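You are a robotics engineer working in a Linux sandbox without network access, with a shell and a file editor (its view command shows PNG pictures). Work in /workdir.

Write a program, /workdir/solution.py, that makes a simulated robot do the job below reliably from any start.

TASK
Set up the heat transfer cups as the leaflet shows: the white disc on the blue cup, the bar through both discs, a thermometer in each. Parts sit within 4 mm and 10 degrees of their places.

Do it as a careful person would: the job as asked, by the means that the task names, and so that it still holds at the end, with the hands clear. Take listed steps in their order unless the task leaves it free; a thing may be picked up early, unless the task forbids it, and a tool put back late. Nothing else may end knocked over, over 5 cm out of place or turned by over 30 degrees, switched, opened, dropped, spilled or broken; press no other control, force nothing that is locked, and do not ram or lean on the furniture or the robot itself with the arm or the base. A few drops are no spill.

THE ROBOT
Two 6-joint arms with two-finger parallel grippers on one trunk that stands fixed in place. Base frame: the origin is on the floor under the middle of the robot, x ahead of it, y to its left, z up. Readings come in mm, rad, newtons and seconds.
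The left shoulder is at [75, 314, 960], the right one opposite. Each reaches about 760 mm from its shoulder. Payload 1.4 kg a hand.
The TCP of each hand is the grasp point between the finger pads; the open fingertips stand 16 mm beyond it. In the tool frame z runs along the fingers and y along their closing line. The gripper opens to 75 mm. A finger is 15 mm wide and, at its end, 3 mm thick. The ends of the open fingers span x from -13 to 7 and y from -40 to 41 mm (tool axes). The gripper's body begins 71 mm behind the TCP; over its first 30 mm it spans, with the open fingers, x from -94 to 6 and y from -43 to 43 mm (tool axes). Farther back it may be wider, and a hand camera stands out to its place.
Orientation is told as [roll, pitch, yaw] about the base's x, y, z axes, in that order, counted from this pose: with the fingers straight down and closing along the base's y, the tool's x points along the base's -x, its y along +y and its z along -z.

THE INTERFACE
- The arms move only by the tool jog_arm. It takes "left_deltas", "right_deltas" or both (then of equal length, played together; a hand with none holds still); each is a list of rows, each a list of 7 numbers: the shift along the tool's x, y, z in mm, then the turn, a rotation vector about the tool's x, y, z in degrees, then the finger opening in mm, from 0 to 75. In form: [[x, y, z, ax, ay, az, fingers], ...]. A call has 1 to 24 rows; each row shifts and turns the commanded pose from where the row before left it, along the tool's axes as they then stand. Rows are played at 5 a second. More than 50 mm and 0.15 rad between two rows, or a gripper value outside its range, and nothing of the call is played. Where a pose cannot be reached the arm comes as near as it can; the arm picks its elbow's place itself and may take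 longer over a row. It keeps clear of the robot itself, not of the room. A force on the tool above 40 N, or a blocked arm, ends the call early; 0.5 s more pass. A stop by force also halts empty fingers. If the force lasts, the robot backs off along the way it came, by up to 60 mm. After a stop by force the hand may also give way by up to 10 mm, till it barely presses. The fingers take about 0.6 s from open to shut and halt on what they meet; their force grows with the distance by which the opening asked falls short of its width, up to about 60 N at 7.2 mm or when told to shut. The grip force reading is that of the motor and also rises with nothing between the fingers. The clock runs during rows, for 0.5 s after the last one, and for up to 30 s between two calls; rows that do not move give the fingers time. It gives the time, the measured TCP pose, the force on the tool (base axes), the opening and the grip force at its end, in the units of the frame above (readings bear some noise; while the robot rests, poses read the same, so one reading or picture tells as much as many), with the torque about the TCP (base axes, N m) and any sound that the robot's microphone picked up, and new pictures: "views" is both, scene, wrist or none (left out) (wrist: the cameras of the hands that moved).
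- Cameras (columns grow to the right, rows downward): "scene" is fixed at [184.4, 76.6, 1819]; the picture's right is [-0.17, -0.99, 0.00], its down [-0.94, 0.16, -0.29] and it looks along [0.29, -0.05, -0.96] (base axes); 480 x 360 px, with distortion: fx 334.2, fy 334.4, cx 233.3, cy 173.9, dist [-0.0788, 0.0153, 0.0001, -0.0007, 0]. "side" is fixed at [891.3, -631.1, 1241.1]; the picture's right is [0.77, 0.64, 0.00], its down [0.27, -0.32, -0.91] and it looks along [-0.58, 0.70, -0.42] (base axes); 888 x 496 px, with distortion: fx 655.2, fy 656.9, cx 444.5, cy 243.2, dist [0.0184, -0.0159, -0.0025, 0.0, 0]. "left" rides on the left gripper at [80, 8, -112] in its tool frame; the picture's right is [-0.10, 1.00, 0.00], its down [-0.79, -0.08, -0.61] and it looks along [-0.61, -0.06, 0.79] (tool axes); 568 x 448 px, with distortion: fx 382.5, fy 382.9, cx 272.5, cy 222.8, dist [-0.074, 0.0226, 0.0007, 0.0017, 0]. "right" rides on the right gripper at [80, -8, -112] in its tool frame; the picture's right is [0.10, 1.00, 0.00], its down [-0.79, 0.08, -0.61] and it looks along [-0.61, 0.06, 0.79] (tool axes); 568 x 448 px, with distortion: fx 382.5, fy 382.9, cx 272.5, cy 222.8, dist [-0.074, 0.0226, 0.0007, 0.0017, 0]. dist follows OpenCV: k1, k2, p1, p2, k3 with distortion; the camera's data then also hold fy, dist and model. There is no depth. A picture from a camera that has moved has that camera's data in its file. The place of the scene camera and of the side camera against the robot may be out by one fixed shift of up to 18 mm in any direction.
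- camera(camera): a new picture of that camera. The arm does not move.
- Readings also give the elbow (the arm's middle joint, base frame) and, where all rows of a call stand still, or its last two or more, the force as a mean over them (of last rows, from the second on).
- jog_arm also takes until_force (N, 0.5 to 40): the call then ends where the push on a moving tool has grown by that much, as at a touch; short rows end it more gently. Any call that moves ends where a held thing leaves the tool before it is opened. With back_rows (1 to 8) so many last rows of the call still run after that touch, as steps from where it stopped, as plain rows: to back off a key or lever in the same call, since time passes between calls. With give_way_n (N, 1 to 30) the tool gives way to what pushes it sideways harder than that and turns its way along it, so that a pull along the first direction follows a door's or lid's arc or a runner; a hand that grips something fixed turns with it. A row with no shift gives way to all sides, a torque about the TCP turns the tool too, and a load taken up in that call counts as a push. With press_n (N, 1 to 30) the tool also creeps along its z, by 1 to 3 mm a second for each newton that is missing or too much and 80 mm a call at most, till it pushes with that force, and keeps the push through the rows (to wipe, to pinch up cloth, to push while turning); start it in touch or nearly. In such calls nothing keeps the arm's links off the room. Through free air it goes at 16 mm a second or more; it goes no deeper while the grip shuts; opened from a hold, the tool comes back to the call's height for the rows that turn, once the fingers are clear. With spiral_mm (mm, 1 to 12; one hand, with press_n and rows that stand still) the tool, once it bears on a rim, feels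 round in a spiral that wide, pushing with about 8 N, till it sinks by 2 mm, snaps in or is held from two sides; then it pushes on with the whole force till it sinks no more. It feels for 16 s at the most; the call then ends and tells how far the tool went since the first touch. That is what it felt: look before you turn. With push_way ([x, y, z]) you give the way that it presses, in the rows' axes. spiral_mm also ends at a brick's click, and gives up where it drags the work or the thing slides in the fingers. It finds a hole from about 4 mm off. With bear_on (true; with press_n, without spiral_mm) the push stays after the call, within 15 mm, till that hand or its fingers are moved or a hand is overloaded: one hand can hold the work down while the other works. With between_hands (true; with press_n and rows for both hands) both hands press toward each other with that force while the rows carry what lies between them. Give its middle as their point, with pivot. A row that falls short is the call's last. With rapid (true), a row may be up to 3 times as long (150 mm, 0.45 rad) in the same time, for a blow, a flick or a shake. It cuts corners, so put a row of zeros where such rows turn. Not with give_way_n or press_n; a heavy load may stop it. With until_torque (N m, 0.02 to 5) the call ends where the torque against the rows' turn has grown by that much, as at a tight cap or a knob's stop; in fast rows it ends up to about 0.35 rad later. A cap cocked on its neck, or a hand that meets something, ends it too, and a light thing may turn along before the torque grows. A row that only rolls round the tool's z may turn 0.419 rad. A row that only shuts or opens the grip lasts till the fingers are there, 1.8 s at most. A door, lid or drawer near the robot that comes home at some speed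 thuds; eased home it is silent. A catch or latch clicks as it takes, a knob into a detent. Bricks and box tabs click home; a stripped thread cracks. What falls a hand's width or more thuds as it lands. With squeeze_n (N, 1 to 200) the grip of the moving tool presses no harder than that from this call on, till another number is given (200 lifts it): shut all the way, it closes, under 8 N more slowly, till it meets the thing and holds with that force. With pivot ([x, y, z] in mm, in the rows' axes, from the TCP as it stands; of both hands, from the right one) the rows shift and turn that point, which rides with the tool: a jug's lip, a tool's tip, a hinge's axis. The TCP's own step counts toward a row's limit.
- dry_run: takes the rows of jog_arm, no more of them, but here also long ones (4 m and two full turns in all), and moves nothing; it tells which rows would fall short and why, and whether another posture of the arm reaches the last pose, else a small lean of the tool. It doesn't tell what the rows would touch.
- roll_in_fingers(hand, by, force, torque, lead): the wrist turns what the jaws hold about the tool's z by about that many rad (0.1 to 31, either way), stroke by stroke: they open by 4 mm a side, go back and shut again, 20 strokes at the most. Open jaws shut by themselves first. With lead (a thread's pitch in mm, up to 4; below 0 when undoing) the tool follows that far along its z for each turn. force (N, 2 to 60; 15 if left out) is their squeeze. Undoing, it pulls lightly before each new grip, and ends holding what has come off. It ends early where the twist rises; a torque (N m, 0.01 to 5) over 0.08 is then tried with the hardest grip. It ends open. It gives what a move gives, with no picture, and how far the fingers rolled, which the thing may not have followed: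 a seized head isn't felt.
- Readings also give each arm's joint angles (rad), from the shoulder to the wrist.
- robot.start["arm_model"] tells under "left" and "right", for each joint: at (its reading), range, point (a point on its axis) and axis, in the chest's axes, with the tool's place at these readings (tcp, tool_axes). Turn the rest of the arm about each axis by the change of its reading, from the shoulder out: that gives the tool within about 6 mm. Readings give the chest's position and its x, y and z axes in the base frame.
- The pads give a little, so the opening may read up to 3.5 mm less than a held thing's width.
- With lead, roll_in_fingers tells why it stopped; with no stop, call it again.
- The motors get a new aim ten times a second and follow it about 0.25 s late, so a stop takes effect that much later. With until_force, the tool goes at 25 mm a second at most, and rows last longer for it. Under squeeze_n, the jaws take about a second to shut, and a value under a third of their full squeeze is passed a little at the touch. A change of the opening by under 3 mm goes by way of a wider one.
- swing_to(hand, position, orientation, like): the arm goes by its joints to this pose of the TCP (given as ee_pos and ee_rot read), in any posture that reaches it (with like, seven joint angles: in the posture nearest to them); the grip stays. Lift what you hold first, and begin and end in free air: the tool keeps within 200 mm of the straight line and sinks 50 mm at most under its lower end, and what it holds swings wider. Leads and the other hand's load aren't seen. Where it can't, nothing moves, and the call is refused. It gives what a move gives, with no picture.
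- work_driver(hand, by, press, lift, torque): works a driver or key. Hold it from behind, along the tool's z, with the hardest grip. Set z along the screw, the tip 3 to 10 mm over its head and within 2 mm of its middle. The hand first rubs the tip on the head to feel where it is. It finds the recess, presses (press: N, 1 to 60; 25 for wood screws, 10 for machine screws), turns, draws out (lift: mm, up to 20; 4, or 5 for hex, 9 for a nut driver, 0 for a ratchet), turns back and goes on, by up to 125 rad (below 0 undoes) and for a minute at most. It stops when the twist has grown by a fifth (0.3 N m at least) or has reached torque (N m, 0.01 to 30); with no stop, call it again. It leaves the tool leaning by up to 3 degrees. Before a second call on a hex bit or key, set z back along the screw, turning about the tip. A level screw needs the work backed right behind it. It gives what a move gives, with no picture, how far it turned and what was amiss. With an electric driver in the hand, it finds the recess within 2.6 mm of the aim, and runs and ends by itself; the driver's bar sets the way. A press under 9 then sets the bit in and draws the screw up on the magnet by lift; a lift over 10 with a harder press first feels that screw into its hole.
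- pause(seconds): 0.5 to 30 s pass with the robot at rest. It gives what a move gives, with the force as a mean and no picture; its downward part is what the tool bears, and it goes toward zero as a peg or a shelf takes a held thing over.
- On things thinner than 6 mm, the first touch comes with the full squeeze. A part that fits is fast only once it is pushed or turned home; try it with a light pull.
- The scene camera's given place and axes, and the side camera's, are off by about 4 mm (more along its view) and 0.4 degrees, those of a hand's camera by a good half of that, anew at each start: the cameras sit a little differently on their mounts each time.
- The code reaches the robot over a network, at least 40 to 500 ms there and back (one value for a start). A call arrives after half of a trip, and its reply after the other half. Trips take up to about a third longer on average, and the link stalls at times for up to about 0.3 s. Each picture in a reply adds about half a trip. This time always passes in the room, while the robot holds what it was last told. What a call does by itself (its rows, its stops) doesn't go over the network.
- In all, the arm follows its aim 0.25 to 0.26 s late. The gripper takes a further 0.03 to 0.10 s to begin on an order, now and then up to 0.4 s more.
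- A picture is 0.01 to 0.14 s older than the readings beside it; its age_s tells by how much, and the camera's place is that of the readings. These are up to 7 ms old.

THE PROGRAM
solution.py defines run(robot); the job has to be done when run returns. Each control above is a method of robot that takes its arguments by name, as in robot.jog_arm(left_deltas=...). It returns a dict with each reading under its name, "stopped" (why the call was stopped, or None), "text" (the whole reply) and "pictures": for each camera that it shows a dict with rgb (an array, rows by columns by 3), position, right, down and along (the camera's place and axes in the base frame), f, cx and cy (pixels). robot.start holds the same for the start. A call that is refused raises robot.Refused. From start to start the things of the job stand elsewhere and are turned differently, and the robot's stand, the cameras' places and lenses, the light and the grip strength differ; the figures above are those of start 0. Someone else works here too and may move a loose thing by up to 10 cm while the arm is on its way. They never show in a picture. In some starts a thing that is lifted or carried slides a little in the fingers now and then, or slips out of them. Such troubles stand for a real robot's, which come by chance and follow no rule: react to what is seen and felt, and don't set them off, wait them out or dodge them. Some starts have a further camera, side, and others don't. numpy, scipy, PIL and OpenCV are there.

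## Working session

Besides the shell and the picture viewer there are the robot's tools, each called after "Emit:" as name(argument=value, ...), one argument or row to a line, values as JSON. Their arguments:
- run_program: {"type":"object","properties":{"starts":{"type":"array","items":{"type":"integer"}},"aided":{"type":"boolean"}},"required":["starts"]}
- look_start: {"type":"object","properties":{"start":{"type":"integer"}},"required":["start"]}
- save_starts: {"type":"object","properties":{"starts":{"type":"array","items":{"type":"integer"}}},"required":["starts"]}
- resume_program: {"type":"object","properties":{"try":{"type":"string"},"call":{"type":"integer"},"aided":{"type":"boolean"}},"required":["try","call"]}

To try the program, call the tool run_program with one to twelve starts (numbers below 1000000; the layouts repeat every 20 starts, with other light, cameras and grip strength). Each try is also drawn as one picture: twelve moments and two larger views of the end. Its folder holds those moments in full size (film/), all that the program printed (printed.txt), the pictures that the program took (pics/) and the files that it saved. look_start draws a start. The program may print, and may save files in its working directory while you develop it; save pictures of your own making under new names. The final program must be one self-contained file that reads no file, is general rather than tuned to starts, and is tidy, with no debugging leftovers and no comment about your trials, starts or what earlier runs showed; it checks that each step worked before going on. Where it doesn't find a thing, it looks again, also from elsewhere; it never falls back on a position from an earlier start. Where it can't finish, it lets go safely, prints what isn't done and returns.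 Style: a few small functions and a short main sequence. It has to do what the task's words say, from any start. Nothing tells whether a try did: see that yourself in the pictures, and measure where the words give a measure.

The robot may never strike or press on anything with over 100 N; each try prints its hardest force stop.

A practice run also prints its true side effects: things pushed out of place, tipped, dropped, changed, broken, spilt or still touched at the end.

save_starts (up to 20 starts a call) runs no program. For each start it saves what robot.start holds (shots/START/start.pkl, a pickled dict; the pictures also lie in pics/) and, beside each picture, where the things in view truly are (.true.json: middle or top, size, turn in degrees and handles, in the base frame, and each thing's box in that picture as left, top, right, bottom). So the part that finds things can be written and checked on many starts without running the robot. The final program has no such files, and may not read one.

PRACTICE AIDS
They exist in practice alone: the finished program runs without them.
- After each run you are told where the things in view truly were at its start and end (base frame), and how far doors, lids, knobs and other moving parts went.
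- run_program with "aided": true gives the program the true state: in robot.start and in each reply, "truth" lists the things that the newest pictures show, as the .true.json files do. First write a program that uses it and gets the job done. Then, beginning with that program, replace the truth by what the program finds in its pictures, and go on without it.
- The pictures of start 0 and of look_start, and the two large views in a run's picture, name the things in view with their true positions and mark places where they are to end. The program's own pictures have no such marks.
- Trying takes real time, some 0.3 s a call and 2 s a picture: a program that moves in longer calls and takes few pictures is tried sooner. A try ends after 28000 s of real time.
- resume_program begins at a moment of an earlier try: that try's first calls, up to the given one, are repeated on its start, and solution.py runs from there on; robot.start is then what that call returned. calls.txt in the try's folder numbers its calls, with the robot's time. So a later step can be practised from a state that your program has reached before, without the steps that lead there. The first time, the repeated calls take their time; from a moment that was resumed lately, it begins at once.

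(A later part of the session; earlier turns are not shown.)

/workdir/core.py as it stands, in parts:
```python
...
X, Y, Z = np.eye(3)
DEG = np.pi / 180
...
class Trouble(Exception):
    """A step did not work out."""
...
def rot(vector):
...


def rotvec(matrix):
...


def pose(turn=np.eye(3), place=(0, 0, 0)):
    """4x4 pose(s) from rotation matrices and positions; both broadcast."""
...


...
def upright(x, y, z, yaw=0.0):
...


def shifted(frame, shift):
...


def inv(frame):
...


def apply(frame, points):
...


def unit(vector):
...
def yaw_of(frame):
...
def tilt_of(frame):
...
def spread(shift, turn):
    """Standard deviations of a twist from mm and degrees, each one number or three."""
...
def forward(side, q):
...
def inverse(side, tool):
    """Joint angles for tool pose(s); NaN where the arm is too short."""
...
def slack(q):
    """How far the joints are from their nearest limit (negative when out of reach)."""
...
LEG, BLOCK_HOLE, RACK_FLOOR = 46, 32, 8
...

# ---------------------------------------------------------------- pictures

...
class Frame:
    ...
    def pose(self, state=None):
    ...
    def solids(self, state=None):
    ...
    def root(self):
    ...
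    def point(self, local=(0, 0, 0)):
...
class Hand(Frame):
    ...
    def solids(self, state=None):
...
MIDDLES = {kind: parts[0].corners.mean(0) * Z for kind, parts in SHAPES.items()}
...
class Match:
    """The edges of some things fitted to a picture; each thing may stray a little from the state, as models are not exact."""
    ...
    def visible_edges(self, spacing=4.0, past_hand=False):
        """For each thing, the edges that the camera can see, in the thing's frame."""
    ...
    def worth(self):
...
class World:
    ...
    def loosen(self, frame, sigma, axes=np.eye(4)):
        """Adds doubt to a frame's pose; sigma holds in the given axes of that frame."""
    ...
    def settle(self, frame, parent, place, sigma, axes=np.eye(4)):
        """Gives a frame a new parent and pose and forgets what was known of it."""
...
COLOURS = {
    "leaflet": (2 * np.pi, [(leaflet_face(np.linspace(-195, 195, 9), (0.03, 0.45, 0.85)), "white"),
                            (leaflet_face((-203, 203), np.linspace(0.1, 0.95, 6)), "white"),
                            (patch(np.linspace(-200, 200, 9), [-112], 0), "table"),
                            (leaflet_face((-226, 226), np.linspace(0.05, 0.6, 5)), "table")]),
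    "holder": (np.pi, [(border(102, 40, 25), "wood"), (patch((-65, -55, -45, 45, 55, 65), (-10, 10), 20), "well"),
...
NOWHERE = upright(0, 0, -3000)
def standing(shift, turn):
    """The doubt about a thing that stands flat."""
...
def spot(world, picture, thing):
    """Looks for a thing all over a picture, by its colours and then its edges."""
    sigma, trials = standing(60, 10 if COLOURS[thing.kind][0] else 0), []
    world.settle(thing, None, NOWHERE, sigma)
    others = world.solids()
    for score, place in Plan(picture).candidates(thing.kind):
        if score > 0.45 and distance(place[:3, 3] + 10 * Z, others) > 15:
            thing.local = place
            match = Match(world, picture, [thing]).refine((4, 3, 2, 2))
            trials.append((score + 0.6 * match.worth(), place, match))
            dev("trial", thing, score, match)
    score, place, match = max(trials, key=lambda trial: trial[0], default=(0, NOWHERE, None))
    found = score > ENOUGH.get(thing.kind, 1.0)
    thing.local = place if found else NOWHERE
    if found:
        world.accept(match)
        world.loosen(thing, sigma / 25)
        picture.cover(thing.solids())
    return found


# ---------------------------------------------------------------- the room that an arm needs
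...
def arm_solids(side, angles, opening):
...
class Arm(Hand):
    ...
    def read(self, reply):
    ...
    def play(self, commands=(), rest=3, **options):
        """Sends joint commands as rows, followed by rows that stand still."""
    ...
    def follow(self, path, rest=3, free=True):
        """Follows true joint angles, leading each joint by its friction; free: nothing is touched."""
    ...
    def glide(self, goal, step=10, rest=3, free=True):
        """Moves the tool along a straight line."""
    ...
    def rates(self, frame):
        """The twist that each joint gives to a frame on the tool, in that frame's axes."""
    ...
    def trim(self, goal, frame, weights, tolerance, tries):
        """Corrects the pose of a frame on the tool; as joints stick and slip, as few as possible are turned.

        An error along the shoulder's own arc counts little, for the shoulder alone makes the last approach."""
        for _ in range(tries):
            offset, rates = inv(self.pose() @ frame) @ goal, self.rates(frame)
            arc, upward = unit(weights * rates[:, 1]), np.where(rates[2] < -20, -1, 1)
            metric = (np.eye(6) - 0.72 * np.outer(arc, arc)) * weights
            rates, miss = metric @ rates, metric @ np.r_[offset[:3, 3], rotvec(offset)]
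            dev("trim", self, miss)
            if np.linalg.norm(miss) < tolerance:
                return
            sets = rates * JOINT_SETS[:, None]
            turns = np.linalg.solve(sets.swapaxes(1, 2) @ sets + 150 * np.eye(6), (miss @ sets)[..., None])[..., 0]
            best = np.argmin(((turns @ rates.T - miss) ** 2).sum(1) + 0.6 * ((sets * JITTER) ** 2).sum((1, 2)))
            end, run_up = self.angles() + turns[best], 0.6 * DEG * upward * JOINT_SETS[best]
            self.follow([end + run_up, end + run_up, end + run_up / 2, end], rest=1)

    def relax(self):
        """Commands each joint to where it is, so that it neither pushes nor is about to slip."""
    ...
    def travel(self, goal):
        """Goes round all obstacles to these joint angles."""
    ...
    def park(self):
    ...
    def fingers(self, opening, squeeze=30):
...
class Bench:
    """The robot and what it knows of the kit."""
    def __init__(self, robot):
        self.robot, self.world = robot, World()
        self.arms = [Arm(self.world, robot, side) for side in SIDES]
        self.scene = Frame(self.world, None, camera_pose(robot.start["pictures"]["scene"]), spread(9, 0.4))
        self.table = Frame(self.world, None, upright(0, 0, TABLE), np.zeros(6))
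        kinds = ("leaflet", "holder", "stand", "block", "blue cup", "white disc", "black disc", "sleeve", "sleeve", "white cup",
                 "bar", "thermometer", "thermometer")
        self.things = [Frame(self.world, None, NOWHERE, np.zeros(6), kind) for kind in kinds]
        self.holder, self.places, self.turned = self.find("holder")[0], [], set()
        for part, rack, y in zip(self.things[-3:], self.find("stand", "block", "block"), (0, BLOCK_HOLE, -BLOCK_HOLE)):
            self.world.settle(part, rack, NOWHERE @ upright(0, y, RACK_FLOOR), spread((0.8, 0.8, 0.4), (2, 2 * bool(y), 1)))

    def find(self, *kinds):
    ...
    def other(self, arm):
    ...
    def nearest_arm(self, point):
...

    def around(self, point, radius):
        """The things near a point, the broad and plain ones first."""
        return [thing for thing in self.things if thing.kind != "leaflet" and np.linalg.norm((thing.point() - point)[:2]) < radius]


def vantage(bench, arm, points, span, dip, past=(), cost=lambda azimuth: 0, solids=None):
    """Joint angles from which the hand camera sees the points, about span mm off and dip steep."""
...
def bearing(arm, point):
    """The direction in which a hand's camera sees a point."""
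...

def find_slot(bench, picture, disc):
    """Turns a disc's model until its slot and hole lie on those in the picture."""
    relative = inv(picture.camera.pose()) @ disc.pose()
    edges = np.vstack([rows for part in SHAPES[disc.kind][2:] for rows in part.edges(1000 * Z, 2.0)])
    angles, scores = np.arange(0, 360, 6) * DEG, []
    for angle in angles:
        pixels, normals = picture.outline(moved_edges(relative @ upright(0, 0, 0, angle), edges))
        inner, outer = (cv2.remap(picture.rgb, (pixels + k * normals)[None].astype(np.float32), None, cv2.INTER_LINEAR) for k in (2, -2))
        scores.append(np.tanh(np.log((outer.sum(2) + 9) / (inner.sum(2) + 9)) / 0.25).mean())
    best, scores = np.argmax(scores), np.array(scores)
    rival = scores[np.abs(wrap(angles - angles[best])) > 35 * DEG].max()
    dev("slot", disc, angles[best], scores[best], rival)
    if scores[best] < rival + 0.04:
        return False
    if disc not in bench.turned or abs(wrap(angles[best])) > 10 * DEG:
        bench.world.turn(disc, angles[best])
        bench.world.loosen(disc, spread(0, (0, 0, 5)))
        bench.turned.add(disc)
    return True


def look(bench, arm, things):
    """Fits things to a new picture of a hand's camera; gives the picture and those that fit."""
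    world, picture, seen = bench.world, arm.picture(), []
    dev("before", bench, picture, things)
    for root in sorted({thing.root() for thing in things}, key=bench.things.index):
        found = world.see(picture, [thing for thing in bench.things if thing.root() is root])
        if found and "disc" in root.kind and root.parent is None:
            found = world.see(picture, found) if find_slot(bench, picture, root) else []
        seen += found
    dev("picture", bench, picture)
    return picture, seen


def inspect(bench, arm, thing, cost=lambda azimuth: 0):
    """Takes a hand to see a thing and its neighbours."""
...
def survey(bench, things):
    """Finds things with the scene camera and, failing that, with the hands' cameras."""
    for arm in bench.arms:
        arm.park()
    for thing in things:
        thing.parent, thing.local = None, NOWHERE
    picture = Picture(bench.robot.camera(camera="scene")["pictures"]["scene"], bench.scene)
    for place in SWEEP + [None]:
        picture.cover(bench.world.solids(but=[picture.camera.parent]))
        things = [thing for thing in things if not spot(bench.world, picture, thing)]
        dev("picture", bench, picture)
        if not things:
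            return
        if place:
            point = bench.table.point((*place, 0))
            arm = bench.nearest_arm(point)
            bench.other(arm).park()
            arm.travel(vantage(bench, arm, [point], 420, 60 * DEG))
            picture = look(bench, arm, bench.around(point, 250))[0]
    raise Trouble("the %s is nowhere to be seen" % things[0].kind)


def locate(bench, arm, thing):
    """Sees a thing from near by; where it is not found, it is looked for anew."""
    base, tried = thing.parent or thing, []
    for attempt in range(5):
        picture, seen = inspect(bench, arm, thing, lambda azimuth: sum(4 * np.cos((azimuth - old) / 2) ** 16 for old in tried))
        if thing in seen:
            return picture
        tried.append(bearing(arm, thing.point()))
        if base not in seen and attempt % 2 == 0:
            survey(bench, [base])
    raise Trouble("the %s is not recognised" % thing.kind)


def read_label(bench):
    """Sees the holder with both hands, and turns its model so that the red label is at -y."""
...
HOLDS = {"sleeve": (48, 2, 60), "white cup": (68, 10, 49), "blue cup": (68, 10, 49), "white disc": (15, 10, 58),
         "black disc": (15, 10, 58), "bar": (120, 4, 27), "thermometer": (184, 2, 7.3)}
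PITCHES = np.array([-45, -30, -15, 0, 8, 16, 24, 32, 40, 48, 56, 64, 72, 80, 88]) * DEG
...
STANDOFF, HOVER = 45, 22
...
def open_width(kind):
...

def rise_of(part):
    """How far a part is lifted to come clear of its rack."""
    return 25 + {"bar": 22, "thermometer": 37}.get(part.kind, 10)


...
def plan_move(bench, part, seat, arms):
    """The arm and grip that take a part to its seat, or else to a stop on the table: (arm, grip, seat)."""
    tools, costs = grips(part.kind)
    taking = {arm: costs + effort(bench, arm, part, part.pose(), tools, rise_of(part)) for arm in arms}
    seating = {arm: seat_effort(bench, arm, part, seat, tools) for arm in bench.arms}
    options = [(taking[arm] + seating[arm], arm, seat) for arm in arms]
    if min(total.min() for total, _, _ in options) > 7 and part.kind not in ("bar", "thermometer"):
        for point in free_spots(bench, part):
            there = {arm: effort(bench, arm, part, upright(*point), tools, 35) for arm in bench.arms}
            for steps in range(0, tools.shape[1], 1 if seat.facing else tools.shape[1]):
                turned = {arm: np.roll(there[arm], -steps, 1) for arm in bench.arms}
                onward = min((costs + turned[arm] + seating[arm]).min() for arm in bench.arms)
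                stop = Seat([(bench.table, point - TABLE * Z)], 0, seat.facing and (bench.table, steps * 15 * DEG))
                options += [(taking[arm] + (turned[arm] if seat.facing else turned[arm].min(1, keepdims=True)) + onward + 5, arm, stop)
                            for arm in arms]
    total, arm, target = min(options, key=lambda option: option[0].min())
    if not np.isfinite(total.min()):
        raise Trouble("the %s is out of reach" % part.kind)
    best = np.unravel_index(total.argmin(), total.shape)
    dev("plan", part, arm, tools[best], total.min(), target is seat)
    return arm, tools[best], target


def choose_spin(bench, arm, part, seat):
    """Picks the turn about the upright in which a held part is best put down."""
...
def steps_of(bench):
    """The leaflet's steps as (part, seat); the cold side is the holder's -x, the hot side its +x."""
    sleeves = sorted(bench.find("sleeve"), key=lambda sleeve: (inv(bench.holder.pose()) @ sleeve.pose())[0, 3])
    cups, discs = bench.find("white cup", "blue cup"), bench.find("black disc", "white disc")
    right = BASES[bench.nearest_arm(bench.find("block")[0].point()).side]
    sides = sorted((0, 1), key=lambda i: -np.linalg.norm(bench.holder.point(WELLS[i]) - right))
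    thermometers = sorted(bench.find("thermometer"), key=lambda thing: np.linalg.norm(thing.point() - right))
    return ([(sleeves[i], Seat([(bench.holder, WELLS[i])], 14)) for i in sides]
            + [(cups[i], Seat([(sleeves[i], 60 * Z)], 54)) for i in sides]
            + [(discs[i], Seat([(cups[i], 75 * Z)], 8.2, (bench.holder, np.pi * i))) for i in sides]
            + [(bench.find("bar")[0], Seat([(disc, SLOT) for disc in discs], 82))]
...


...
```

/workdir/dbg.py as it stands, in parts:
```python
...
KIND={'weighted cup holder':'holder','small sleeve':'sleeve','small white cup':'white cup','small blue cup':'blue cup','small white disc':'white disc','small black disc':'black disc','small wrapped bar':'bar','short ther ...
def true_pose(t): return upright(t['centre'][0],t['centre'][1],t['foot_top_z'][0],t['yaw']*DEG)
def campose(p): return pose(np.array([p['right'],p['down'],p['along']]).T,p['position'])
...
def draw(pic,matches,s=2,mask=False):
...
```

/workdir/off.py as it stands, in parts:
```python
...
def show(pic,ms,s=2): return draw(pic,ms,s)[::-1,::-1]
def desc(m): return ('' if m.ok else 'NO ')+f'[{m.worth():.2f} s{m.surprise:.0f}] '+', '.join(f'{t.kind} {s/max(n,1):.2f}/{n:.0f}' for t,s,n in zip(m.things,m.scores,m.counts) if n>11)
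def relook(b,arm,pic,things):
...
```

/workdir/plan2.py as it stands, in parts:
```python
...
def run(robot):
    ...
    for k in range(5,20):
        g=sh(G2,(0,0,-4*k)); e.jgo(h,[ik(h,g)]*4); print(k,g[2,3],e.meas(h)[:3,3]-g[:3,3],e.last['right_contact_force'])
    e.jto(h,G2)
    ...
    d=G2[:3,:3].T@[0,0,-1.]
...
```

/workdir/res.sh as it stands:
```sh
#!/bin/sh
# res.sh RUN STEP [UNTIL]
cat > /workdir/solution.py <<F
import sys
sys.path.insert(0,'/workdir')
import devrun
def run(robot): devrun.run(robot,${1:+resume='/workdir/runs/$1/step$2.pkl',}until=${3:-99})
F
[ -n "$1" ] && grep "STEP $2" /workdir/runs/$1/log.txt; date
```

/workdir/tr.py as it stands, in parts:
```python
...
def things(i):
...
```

```bash
cd /workdir && cp -r src bak/src2 && cat > src/k_hands.py <<'EOF'


# ---------------------------------------------------------------- taking a part

def home_in(arm, goal, tolerance):
    """Glides the tool to a pose, and again while it rests too far off."""
    for _ in range(4):
        arm.glide(goal, step=5, rest=2)
        if np.linalg.norm((goal - arm.pose())[:3, 3] * (1, 1, 0.5)) < tolerance:
            return


def holds(arm, part):
    return HOLDS[part.kind][2] - 5.5 < arm.opening < HOLDS[part.kind][2] + 5


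def take_hold(bench, arm, part):
    """Shuts the fingers, which centre the part and square it up."""
    arm.relax()
    arm.fingers(0)
    dev("grip", arm, part)
    if not holds(arm, part):
        back_off(arm, part)
        raise Trouble("the fingers missed the %s" % part.kind)
    held, middle = inv(arm.pose()) @ part.pose(), HOLDS[part.kind][0] * Z
    axis = held[:3, 0 if part.kind == "bar" else 2]
    turn = rot(np.cross(axis, unit(axis * (1, 0, 1)))) @ held[:3, :3]
    held = pose(turn, apply(held, middle[None])[0] * (1, 0, 1) - turn @ middle)
    bench.world.settle(part, arm, arm.pose() @ held, spread((1.5, 0.7, 1.5), (1, 2.5, 1.5)), pose(turn.T, middle))
    if part.kind == "bar":
        bench.world.loosen(part, spread(0, (5, 0, 0)), pose(place=middle))
    arm.load = part


def back_off(arm, part):
    """Opens the fingers and draws them back."""
    arm.fingers(open_width(part.kind))
    arm.load = None
    arm.glide(arm.pose() @ pose(place=-STANDOFF * Z), step=6)


def pick_up(bench, part, seat):
    """Takes a part from where it stands; gives the arm and the seat that it can bring the part to."""
    locate(bench, bench.nearest_arm(part.point()), part)
    arm, grip, target = plan_move(bench, part, seat, bench.arms)
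    bench.other(arm).park()
    arm.fingers(open_width(part.kind))
    back = pose(place=-STANDOFF * Z)
    arm.travel(inverse(arm.side, part.pose() @ grip @ back))
    for _ in range(3):
        before = part.pose()
        if part not in look(bench, arm, bench.around(part.point(), 110))[1]:
            raise Trouble("the %s is not where it was" % part.kind)
        if np.linalg.norm(rotvec(inv(before) @ part.pose())) > 15 * DEG:
            raise Trouble("the %s has been turned" % part.kind)
        if np.linalg.norm((part.pose() @ grip @ back - arm.pose())[:3, 3]) < 6:
            break
        arm.glide(part.pose() @ grip @ back)
    home_in(arm, part.pose() @ grip @ pose(place=-24 * Z), 2.5)
    home_in(arm, part.pose() @ grip, 1.8)
    take_hold(bench, arm, part)
    arm.glide(shifted(arm.pose(), rise_of(bench, part) * Z), step=5)
    return arm, target


def see_load(bench, arm, part):
    """Checks that a part is still held, and sees how it lies in the fingers and what is near it."""
    axes = pose(part.local[:3, :3].T, HOLDS[part.kind][0] * Z)
    if not holds(arm, part):
        raise Trouble("the %s has slipped out of the fingers" % part.kind)
    for sigma in (spread((0.7, 0.1, 0.7), (0.2, 1, 0.2)), spread((5, 0.5, 5), (1, 10, 5))):
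        bench.world.loosen(part, sigma, axes)
        seen = look(bench, arm, bench.around(part.point(), 135))[1]
        if part in seen:
            break
    return seen


# ---------------------------------------------------------------- putting a part in

# For each part: how many side views it needs, the doubt and the miss that it allows (mm), and the lever of its turn.
CARE = {"sleeve": (0, 1.0, 1.2, 3), "white cup": (0, 0.8, 1.0, 3), "blue cup": (0, 0.8, 1.0, 3), "white disc": (1, 0.5, 0.8, 20),
        "black disc": (1, 0.5, 0.8, 20), "bar": (2, 0.5, 0.7, LEG), "thermometer": (2, 0.5, 0.7, 3)}
ASIDES = [(0, 0, 0), (0, 0, 0), (1.2, 0, 0), (-0.6, 1, 0), (-0.6, -1, 0)]


def miss_of(part, seat):
    return part.point() - seat.pose()[:3, 3]


def doubt_of(bench, part, seat):
    return np.sqrt(np.linalg.eigvalsh(bench.world.doubt(part, seat.base)[:2, :2]).max())


def over_mouth(arm, part, seat, height, aside):
    """The part's pose from which the shoulder alone lowers it by height into the middle of its opening."""
    angles = inverse(arm.side, shifted(seat.pose(seat.depth - 1), aside) @ inv(part.local))
    if not slack(angles - arm.offsets) > 0:
        raise Trouble("the %s's place is out of reach" % part.kind)
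    angles[1] += (height + 1) / arm.rates(part.local)[2, 1]
    return forward(arm.side, angles) @ part.local


def watch(bench, arm, part, seat, bearings):
    """Lets the other hand see a held part's foot and its opening from a new side."""
    helper, tool = bench.other(arm), seat.pose() @ inv(part.local)
    points = apply(seat.pose(seat.depth), np.array([(x, 0, z) for x in ((-LEG, LEG) if part.kind == "bar" else (0,)) for z in (2, 12, 30)]))
    ahead = [arm_solids(arm.side, angles, open_width(part.kind)) for angles in inverse(arm.side, np.array([tool, tool @ pose(place=-STANDOFF * Z)]))]
    helper.travel(vantage(bench, helper, points, 190, 35 * DEG, [part, seat.base],
                          lambda azimuth: sum(6 * np.cos(azimuth - old) ** 4 for old in bearings[-2:]),
                          np.nan_to_num(np.concatenate([bench.world.solids(but=[helper]), *ahead]), nan=1e3)))
    bearings.append(bearing(helper, points[0]))
    return {part, seat.base} <= set(look(bench, helper, bench.around(points[0], 135))[1])


def line_up(bench, arm, part, seat, bearings, attempt):
    """Brings a held part's foot just over its opening, as both hands' cameras see it."""
    views, doubt, tolerance, lever = CARE[part.kind] if seat.depth else (0, np.inf, 5, 3)
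    weights, aside = np.array([1, 1, 1, 25, 25, lever]), ASIDES[attempt]
    arm.glide(shifted(arm.pose(), max(seat.depth + 10 - miss_of(part, seat)[2], 0) * Z), step=4, free=False)
    arm.glide(over_mouth(arm, part, seat, 11, aside) @ inv(part.local), step=5)
    see_load(bench, arm, part)
    views, watched = max(views, attempt > 0), False
    for _ in range(5):
        if views > 0 or doubt_of(bench, part, seat) > doubt:
            watched = watch(bench, arm, part, seat, bearings)
            views -= watched
    if views > 0 or doubt_of(bench, part, seat) > 2 * doubt:
        raise Trouble("the %s and its place cannot be seen well" % part.kind)
    arm.relax()
    for _ in range(4):
        if not arm.trim(over_mouth(arm, part, seat, 5.5, aside), part.local, weights, tolerance, 6):
            return
        look(bench, arm, bench.around(part.point(), 135))
        if watched:
            look(bench, bench.other(arm), bench.around(part.point(), 135))
        tolerance *= 1.3


def lower(arm, part, seat):
    """Lets a part down in steps, the first ones by the shoulder alone, until it is home, held up or pushed aside."""
    miss = miss_of(part, seat)
    wanted = miss[2]
    while 1 < miss[2] < wanted + 5.5 and np.linalg.norm(miss[:2]) < 7:
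        entering = miss[2] > seat.depth - 4
        wanted = min(wanted, miss[2]) - (3.5 if entering else np.clip(wanted - 3, 3.5, 12))
        if entering:
            arm.follow([arm.angles() + np.eye(6)[1] * (wanted - miss[2]) / arm.rates(part.local)[2, 1]], rest=2, free=False)
        else:
            arm.glide(seat.pose(wanted) @ inv(part.local), step=4, rest=2, free=False)
        miss = miss_of(part, seat)
        dev("lower", arm, part, seat, wanted)
    arm.relax()
    return miss[2] < (2.8 if seat.depth else 8)


def put_in(bench, arm, part, seat):
    """Brings a held part to its seat, lets it down into it and lets go."""
    choose_spin(bench, arm, part, seat)
    arm.travel(inverse(arm.side, seat.pose(seat.depth + HOVER) @ inv(part.local)))
    bearings = []
    if seat.base.root() not in see_load(bench, arm, part) and seat.depth and not watch(bench, arm, part, seat, bearings):
        raise Trouble("the place for the %s is not where it was" % part.kind)
    bearings.append(bearing(arm, part.point()))
    for attempt in range(len(ASIDES)):
        if miss_of(part, seat)[2] > seat.depth - 15 or attempt == 3:
            line_up(bench, arm, part, seat, bearings, attempt)
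        else:
            watch(bench, arm, part, seat, bearings)
        dev("hover", bench, arm, part, seat)
        if lower(arm, part, seat):
            bench.world.settle(part, seat.base if seat.depth else None, part.pose(), spread((1.2, 1.2, 2), (2.5, 2.5, 2)), pose(place=MIDDLES[part.kind]))
            bench.depths[part] = seat.depth
            return back_off(arm, part)
        bench.loosen_stack()
    raise Trouble("the %s does not go in" % part.kind)


def in_place(part, seat):
    miss, turn = inv(seat.pose()) @ part.pose(), 6 * DEG if seat.facing else np.pi
    sideways = np.linalg.norm(apply(miss, MIDDLES[part.kind][None])[0, :2])
    return sideways < 3.5 and abs(miss[2, 3]) < 2.5 and tilt_of(miss) < 3.5 * DEG and abs(yaw_of(miss)) <= turn


def sits(bench, arm, part, seat):
    """Checks by pictures that a part which was let go is down in its seat."""
    hands = [hand for hand in bench.arms if np.linalg.norm(hand.camera.point() - part.point()) < 420]
    seen, tried = [part in look(bench, hand, bench.around(part.point(), 135))[1] for hand in hands], []
    dev("placed", bench, part, seat)
    while not (any(seen) and in_place(part, seat)):
        if len(tried) == 2:
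            return False
        tried.append(bearing(arm, part.point()))
        seen.append(part in inspect(bench, arm, part, unlike(tried))[1])
        dev("placed", bench, part, seat)
    return True


# ---------------------------------------------------------------- getting each step done

def recover(bench, part):
    """After a trouble: notes a part that has left the fingers, and finds again what has gone from its place."""
    for arm in bench.arms:
        arm.play(rest=1)
        if arm.load is part and not holds(arm, part):
            arm.load = None
            bench.world.settle(part, None, NOWHERE, np.zeros(6))
            bench.missing.add(part)
    if bench.missing:
        survey(bench, [thing for thing in bench.things if thing in bench.missing])


def fit_part(bench, part, seat):
    """Gets a part into its seat, if need be by way of the table and with several tries."""
    for _ in range(8):
        try:
            arm, target = (part.parent, seat) if part.parent in bench.arms else pick_up(bench, part, seat)
            see_load(bench, arm, part)
            put_in(bench, arm, part, target)
            if target is seat and sits(bench, arm, part, seat):
                bench.seats[part] = seat
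                return bench.loosen_stack()
        except (Trouble, bench.robot.Refused) as trouble:
            dev("trouble", trouble)
            recover(bench, part)
    raise Trouble("the %s could not be fitted" % part.kind)
EOF
python - <<'EOF'
import re
def sub(f,a,b,c=1):
    s=open(f).read(); assert a in s,(f,a); open(f,'w').write(s.replace(a,b,c))
sub('src/h_arm.py','''        An error along the shoulder's own arc counts little, for the shoulder alone makes the last approach."""
        for _ in range(tries):''','''        An error along the shoulder's own arc counts little. Gives the number of corrections."""
        for count in range(tries):''')
sub('src/h_arm.py','''            if np.linalg.norm(miss) < tolerance:
                return
''','''            if np.linalg.norm(miss) < tolerance:
                return count
''')
sub('src/h_arm.py','''end + run_up / 2, end], rest=1)
''','''end + run_up / 2, end], rest=1)
        return tries
''')
sub('src/i_look.py','''        self.holder, self.places, self.turned = self.find("holder")[0], [], set()
''','''        self.holder, self.places, self.turned, self.missing = self.find("holder")[0], [], set(), set()
        self.seats, self.depths = {}, dict(zip(self.things[-3:], (22, 37, 37)))
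''')
sub('src/i_look.py','''    def around(self''','''    def loosen_stack(self):
        """Allows for the play of the fitted parts, which each further part may take up."""
        self.world.loosen(self.holder, standing(0.3, 0.1))
        for part, seat in self.seats.items():
            place = upright(*seat.pose()[:3, 3], yaw_of(part.pose()))
            self.world.settle(part, seat.base, place, spread((0.45, 0.45, 0.15), (0.3, 0.3, 2 * bool(seat.facing))))

    def around(self''')
sub('src/i_look.py','''        seen += found
''','''        if found:
            bench.missing.discard(root)
        elif root.parent is None and len(Match(world, picture, [root]).visible_edges()[0]) > 70:
            bench.missing.add(root)
            dev("missing", root.kind)
        seen += found
''')
sub('src/i_look.py','''def find_slot(''','''def unlike(bearings):
    """A cost for looking again from one of these directions."""
    return lambda azimuth: sum(4 * np.cos((azimuth - old) / 2) ** 16 for old in bearings)


def find_slot(''')
sub('src/i_look.py','''    base, tried = thing.parent or thing, []''','''    base, tried = thing.root(), []''')
sub('src/i_look.py','''inspect(bench, arm, thing, lambda azimuth: sum(4 * np.cos((azimuth - old) / 2) ** 16 for old in tried))''','''inspect(bench, arm, thing, unlike(tried))''')
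sub('src/i_look.py','''    for thing in things:
        thing.parent, thing.local = None, NOWHERE
''','''    for thing in things:
        thing.parent, thing.local = None, NOWHERE @ upright(0, 0, 0, yaw_of(thing.pose()))
    bench.missing -= set(things)
''')
sub('src/f_survey.py','''    world.settle(thing, None, NOWHERE, sigma)
    others = world.solids()''','''    former = thing.local
    world.settle(thing, None, former, sigma)
    others = world.solids()''')
sub('src/f_survey.py','''            thing.local = place
            match = Match''','''            thing.local = place = place @ upright(0, 0, 0, np.pi * (COLOURS[thing.kind][0] == np.pi and place[:, 0] @ former[:, 0] < 0))
            match = Match''')
sub('src/f_survey.py','''thing.local = place if found else NOWHERE''','''thing.local = place if found else former''')
sub('src/j_plan.py','''def rise_of(part):
    """How far a part is lifted to come clear of its rack."""
    return 25 + {"bar": 22, "thermometer": 37}.get(part.kind, 10)''','''def rise_of(bench, part):
    """How far a part is lifted to come clear of what it stands in."""
    return max(25 + bench.depths.get(part, 0), 35)''')
sub('src/j_plan.py','rise_of(part)) for','rise_of(bench, part)) for')
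sub('src/j_plan.py','"bar": (120, 4, 27)','"bar": (119, 4, 26.6)')
sub('src/m_main.py','8.2, (bench','8, (bench')
EOF
cat > devrun.py <<'EOF'
"""development wrapper: logging, overlays, checkpoints"""
import sys,os,pickle,time,traceback
os.environ['OMP_NUM_THREADS']=os.environ['OPENBLAS_NUM_THREADS']='1'
import core
from core import *
from dbg import draw,KIND
cv2.setNumThreads(1)
np.set_printoptions(precision=1,suppress=True,linewidth=170)
LOG=open('log.txt','w',buffering=1)
def say(*a): print(*a,file=LOG)
S=dict(calls=0,n=0,ms=[],t=0,truth=None,trims=[])
class Spy:
    def __init__(s,r): s.r=r; s.start=r.start; s.Refused=r.Refused
    def __getattr__(s,k):
        f=getattr(s.r,k)
        def g(**kw):
            S['calls']+=1; r=f(**kw); S['t']=r.get('time',S['t'])
            if r.get('truth'): S['truth']=r['truth']
            ex=[l for l in r['text'].split('\n') if l and not l.startswith(('left','right','chest','time','truth'))]
            if (ex and k!='camera' and not r['pictures']) or r.get('stopped') or 'sound' in r['text']: say('  TEXT',S['calls'],r.get('stopped'),ex)
            return r
        return g
class P(pickle.Pickler):
    def persistent_id(s,o): return 'robot' if isinstance(o,Spy) else None
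def save(name,obj):
    with open(name,'wb') as f: P(f).dump(obj)
def load(name,robot=None):
    class U(pickle.Unpickler):
        def persistent_load(s,p): return robot
    return U(open(name,'rb')).load()
def rel(part,seat):
    D=inv(seat.pose())@part.pose(); return f'xyz {(part.pose()-seat.pose())[:3,3]} rot {rotvec(D)/DEG}'
def short(k): return k[:2]+k[-3:-2] if ' ' in k else k[:3]
def desc(m): return ('' if m.ok else 'NO')+f'[{m.worth():.2f} s{m.surprise:.0f}] '+','.join(f'{short(t.kind)} {s/max(n,1):.2f}/{n:.0f}' for t,s,n in zip(m.things,m.scores,m.counts) if n>11)
def dev(t,*a):
    if t=='trim': S['trims'].append(np.linalg.norm(a[1])); return
    if S['trims'] and t not in('fit','match','miss'): say('   trim',np.array(S['trims'])); S['trims']=[]
    if t=='fit': a[0].debug=a[1:]
    elif t in('match','miss'): a[0].ok=t=='match'; S['ms'].append(a[0])
    elif t=='picture':
        b,pic=a; S['n']+=1; ms=[m for m in S['ms'] if m.counts.sum()>11]; S['ms']=[]
        cv2.imwrite(f'o{S["n"]:03d}.jpg',draw(pic,ms,2)[::-1,::-1] if pic.camera.parent else draw(pic,ms,2,True),[1,88])
        say(f'pic {S["n"]} c{S["calls"]} t{S["t"]:.0f}',getattr(pic.camera.parent,'side','scene'),' | '.join(map(desc,ms)))
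    elif t=='slot': say(f'pic  slot {a[0].kind} {a[1]/DEG:.0f} {a[2]:.2f}/{a[3]:.2f}')
    elif t=='label': say('pic  label',a[0],len(a[1]),np.median(a[1],0) if len(a[1]) else '')
    elif t=='plan':
        part,arm,g,c,direct=a; say(f'PLAN {part.kind} {part.point()} yaw {yaw_of(part.pose())/DEG:.0f} {arm.side} pitch {np.degrees(np.arccos(-g[2,2])):.0f} cost {c:.1f}', 'direct' if direct else 'RELAY')
    elif t=='grip':
        arm,part=a; say(f'  grip c{S["calls"]} opening {arm.opening} force',arm.reply[arm.side+'_gripper_force'],'point',apply(inv(arm.pose())@part.pose(),HOLDS[part.kind][0]*Z[None])[0])
    elif t=='hover':
        b,arm,part,seat=a; say(f'  hover c{S["calls"]}',rel(part,seat),'sd',np.sqrt(b.world.doubt(part,seat.base).diagonal()[:3])*10,'/10 point',apply(part.local,HOLDS[part.kind][0]*Z[None])[0])
    elif t=='lower':
        arm,part,seat,h=a; say(f'    lower {h:.1f}',rel(part,seat),'F',np.array(arm.reply[arm.side+'_contact_force']))
    elif t=='placed':
        say('PLACED',a[1].kind,rel(a[1],a[2]),'at',a[1].point())
        if S['truth']: say('   truth',[(x['centre'],x['foot_top_z'],x['yaw'],x.get('tilt')) for x in S['truth'] if KIND.get(x['name'])==a[1].kind])
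    elif t=='trial': pass
    elif t=='before': save(f'b{S["n"]+1:03d}.pkl',(a[0],a[1].camera,a[2]))
    elif t=='trouble': say('TROUBLE',f'c{S["calls"]}',*a,'@',[f'{f.name}:{f.lineno}' for f in traceback.extract_tb(a[0].__traceback__)][1:])
    else: say(' ',t,*a)
core.dev=dev
def run(robot,resume=None,until=99):
    spy=Spy(robot); t0=time.time(); bench=None
    try:
        if resume: bench,steps,first,S['calls']=load(resume,spy)
        else:
            bench=Bench(spy); survey(bench,bench.things[:-3]); bench.places=[t.point() for t in bench.things[1:-3]]; read_label(bench); steps=steps_of(bench); first=0
            say('FOUND',*[f'{short(t.kind)} {t.point()[:2]} {yaw_of(t.pose())/DEG:.0f};' for t in bench.things])
        for i in range(first,min(until,len(steps))):
            save(f'step{i}.pkl',(bench,steps,i,S['calls'])); say(f'=== STEP {i} after call {S["calls"]} t {S["t"]:.0f} real {time.time()-t0:.0f}')
            fit_part(bench,*steps[i])
        for arm in bench.arms: arm.park()
        print('done')
    except Exception as e:
        say(traceback.format_exc()); print('FAILED',repr(e)); save('fail.pkl',bench)
    print(f'real {time.time()-t0:.0f} cpu {time.process_time():.0f}')
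EOF
./build.sh && python -c "import core" && ./res.sh; cat solution.py; df -h /workdir | tail -1; du -sh runs/010_start58
```

```text
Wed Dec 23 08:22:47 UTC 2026
import sys
sys.path.insert(0,'/workdir')
import devrun
def run(robot): devrun.run(robot,until=99)
/dev/vda        252G  1.9G   80G   3% /
103M	runs/010_start58
```

Emit:
run_program(
  starts=[58,23],
  aided=true,
)

```text
start 58: the program ran to its end; ended at 1277 s after 453 calls; force stops 0; side effects: none; picture: runs/013_start58/film.png
truly, at the start (base frame, mm): weighted cup holder middle [372.0, 40.0, 752.0], turned -109.0 degrees; small sleeve middle [534.0, 194.0, 770.0], turned -177.0 degrees; small white cup middle [375.0, 219.0, 777.0], turned -141.0 degrees; small black disc middle [539.0, 445.0, 749.0], turned -106.0 degrees; small sleeve middle [244.0, 250.0, 770.0], turned 71.0 degrees; small blue cup middle [354.0, -152.0, 777.0], turned 95.0 degrees; small white disc middle [520.0, 33.0, 749.0], turned 178.0 degrees; small wrapped bar middle [548.0, -147.0, 812.0], turned -81.0 degrees; short thermometer middle [505.0, -302.0, 848.0], turned -113.0 degrees; short thermometer middle [565.0, -325.0, 848.0], turned -113.0 degrees; green and blue rung middle [245.0, -590.0, 753.0], turned -176.0 degrees; thumb nut middle [385.0, -590.0, 749.0], turned -90.0 degrees; green and blue rung middle [245.0, -665.0, 753.0], turned -4.0 degrees; red and yellow rung middle [400.0, -665.0, 753.0], turned 3.0 degrees; drilled block middle [535.0, -311.0, 762.0], turned -113.0 degrees; red and yellow rung middle [245.0, -740.0, 753.0], turned 6.0 degrees
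truly, at the end (base frame, mm): weighted cup holder middle [372.0, 40.0, 752.0], turned -109.0 degrees; small sleeve middle [391.0, 93.0, 780.0], turned 151.0 degrees; small white cup middle [391.0, 93.0, 793.0], turned -172.0 degrees; small black disc middle [391.0, 93.0, 833.0], turned -107.0 degrees; small sleeve middle [355.0, -12.0, 780.0], turned 10.0 degrees; small blue cup middle [356.0, -12.0, 793.0], turned 136.0 degrees; small white disc middle [357.0, -12.0, 833.0], turned 73.0 degrees; small wrapped bar middle [374.0, 41.0, 824.0], turned -108.0 degrees; short thermometer middle [393.0, 103.0, 860.0], turned -11.0 degrees; short thermometer middle [353.0, -22.0, 860.0], turned -61.0 degrees; green and blue rung middle [245.0, -590.0, 753.0], turned -176.0 degrees; green and blue rung middle [245.0, -665.0, 753.0], turned -4.0 degrees; loupe middle [290.0, 670.0, 751.0], turned -70.0 degrees; red and yellow rung middle [245.0, -740.0, 753.0], turned 6.0 degrees; thumb nut middle [385.0, -590.0, 749.0], turned -90.0 degrees; stopwatch middle [404.0, 674.0, 748.0], turned -105.0 degrees
done
real 892 cpu 138

start 23: the program ran to its end; ended at 1324 s after 524 calls; force stops 0; side effects: none; picture: runs/013_start23/film.png
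truly, at the start (base frame, mm): weighted cup holder middle [428.0, -7.0, 752.0], turned 145.0 degrees; small sleeve middle [430.0, 213.0, 770.0], turned -70.0 degrees; small white cup middle [529.0, 163.0, 777.0], turned 91.0 degrees; small black disc middle [617.0, -14.0, 749.0], turned 68.0 degrees; small sleeve middle [505.0, 326.0, 770.0], turned 34.0 degrees; small blue cup middle [437.0, -170.0, 777.0], turned 67.0 degrees; small white disc middle [663.0, -373.0, 749.0], turned -152.0 degrees; small wrapped bar middle [537.0, -223.0, 812.0], turned -102.0 degrees; short thermometer middle [399.0, -377.0, 848.0], turned -74.0 degrees; short thermometer middle [459.0, -357.0, 848.0], turned -74.0 degrees; green and blue rung middle [295.0, -640.0, 753.0], turned -176.0 degrees; drilled block middle [427.0, -366.0, 762.0], turned -74.0 degrees; green and blue rung middle [295.0, -715.0, 753.0], turned -4.0 degrees; thumb nut middle [435.0, -640.0, 749.0], turned -90.0 degrees; red and yellow rung middle [450.0, -715.0, 753.0], turned 3.0 degrees; red and yellow rung middle [450.0, -790.0, 753.0], turned 174.0 degrees
truly, at the end (base frame, mm): weighted cup holder middle [428.0, -7.0, 752.0], turned 145.0 degrees; small sleeve middle [474.0, -38.0, 780.0], turned -104.0 degrees; small white cup middle [475.0, -37.0, 793.0], turned 52.0 degrees; small black disc middle [474.0, -37.0, 833.0], turned 143.0 degrees; small sleeve middle [382.0, 23.0, 780.0], turned -6.0 degrees; small blue cup middle [381.0, 23.0, 793.0], turned 102.0 degrees; small white disc middle [380.0, 22.0, 833.0], turned -31.0 degrees; small wrapped bar middle [428.0, -7.0, 824.0], turned -32.0 degrees; short thermometer middle [480.0, -42.0, 860.0], turned -2.0 degrees; short thermometer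 middle [371.0, 28.0, 860.0], turned 28.0 degrees; loupe middle [340.0, 620.0, 751.0], turned -70.0 degrees; green and blue rung middle [295.0, -640.0, 753.0], turned -176.0 degrees; green and blue rung middle [295.0, -715.0, 753.0], turned -4.0 degrees; red and yellow rung middle [295.0, -790.0, 753.0], turned 6.0 degrees; stopwatch middle [454.0, 624.0, 748.0], turned -105.0 degrees; thumb nut middle [435.0, -640.0, 749.0], turned -90.0 degrees
done
real 915 cpu 161
```

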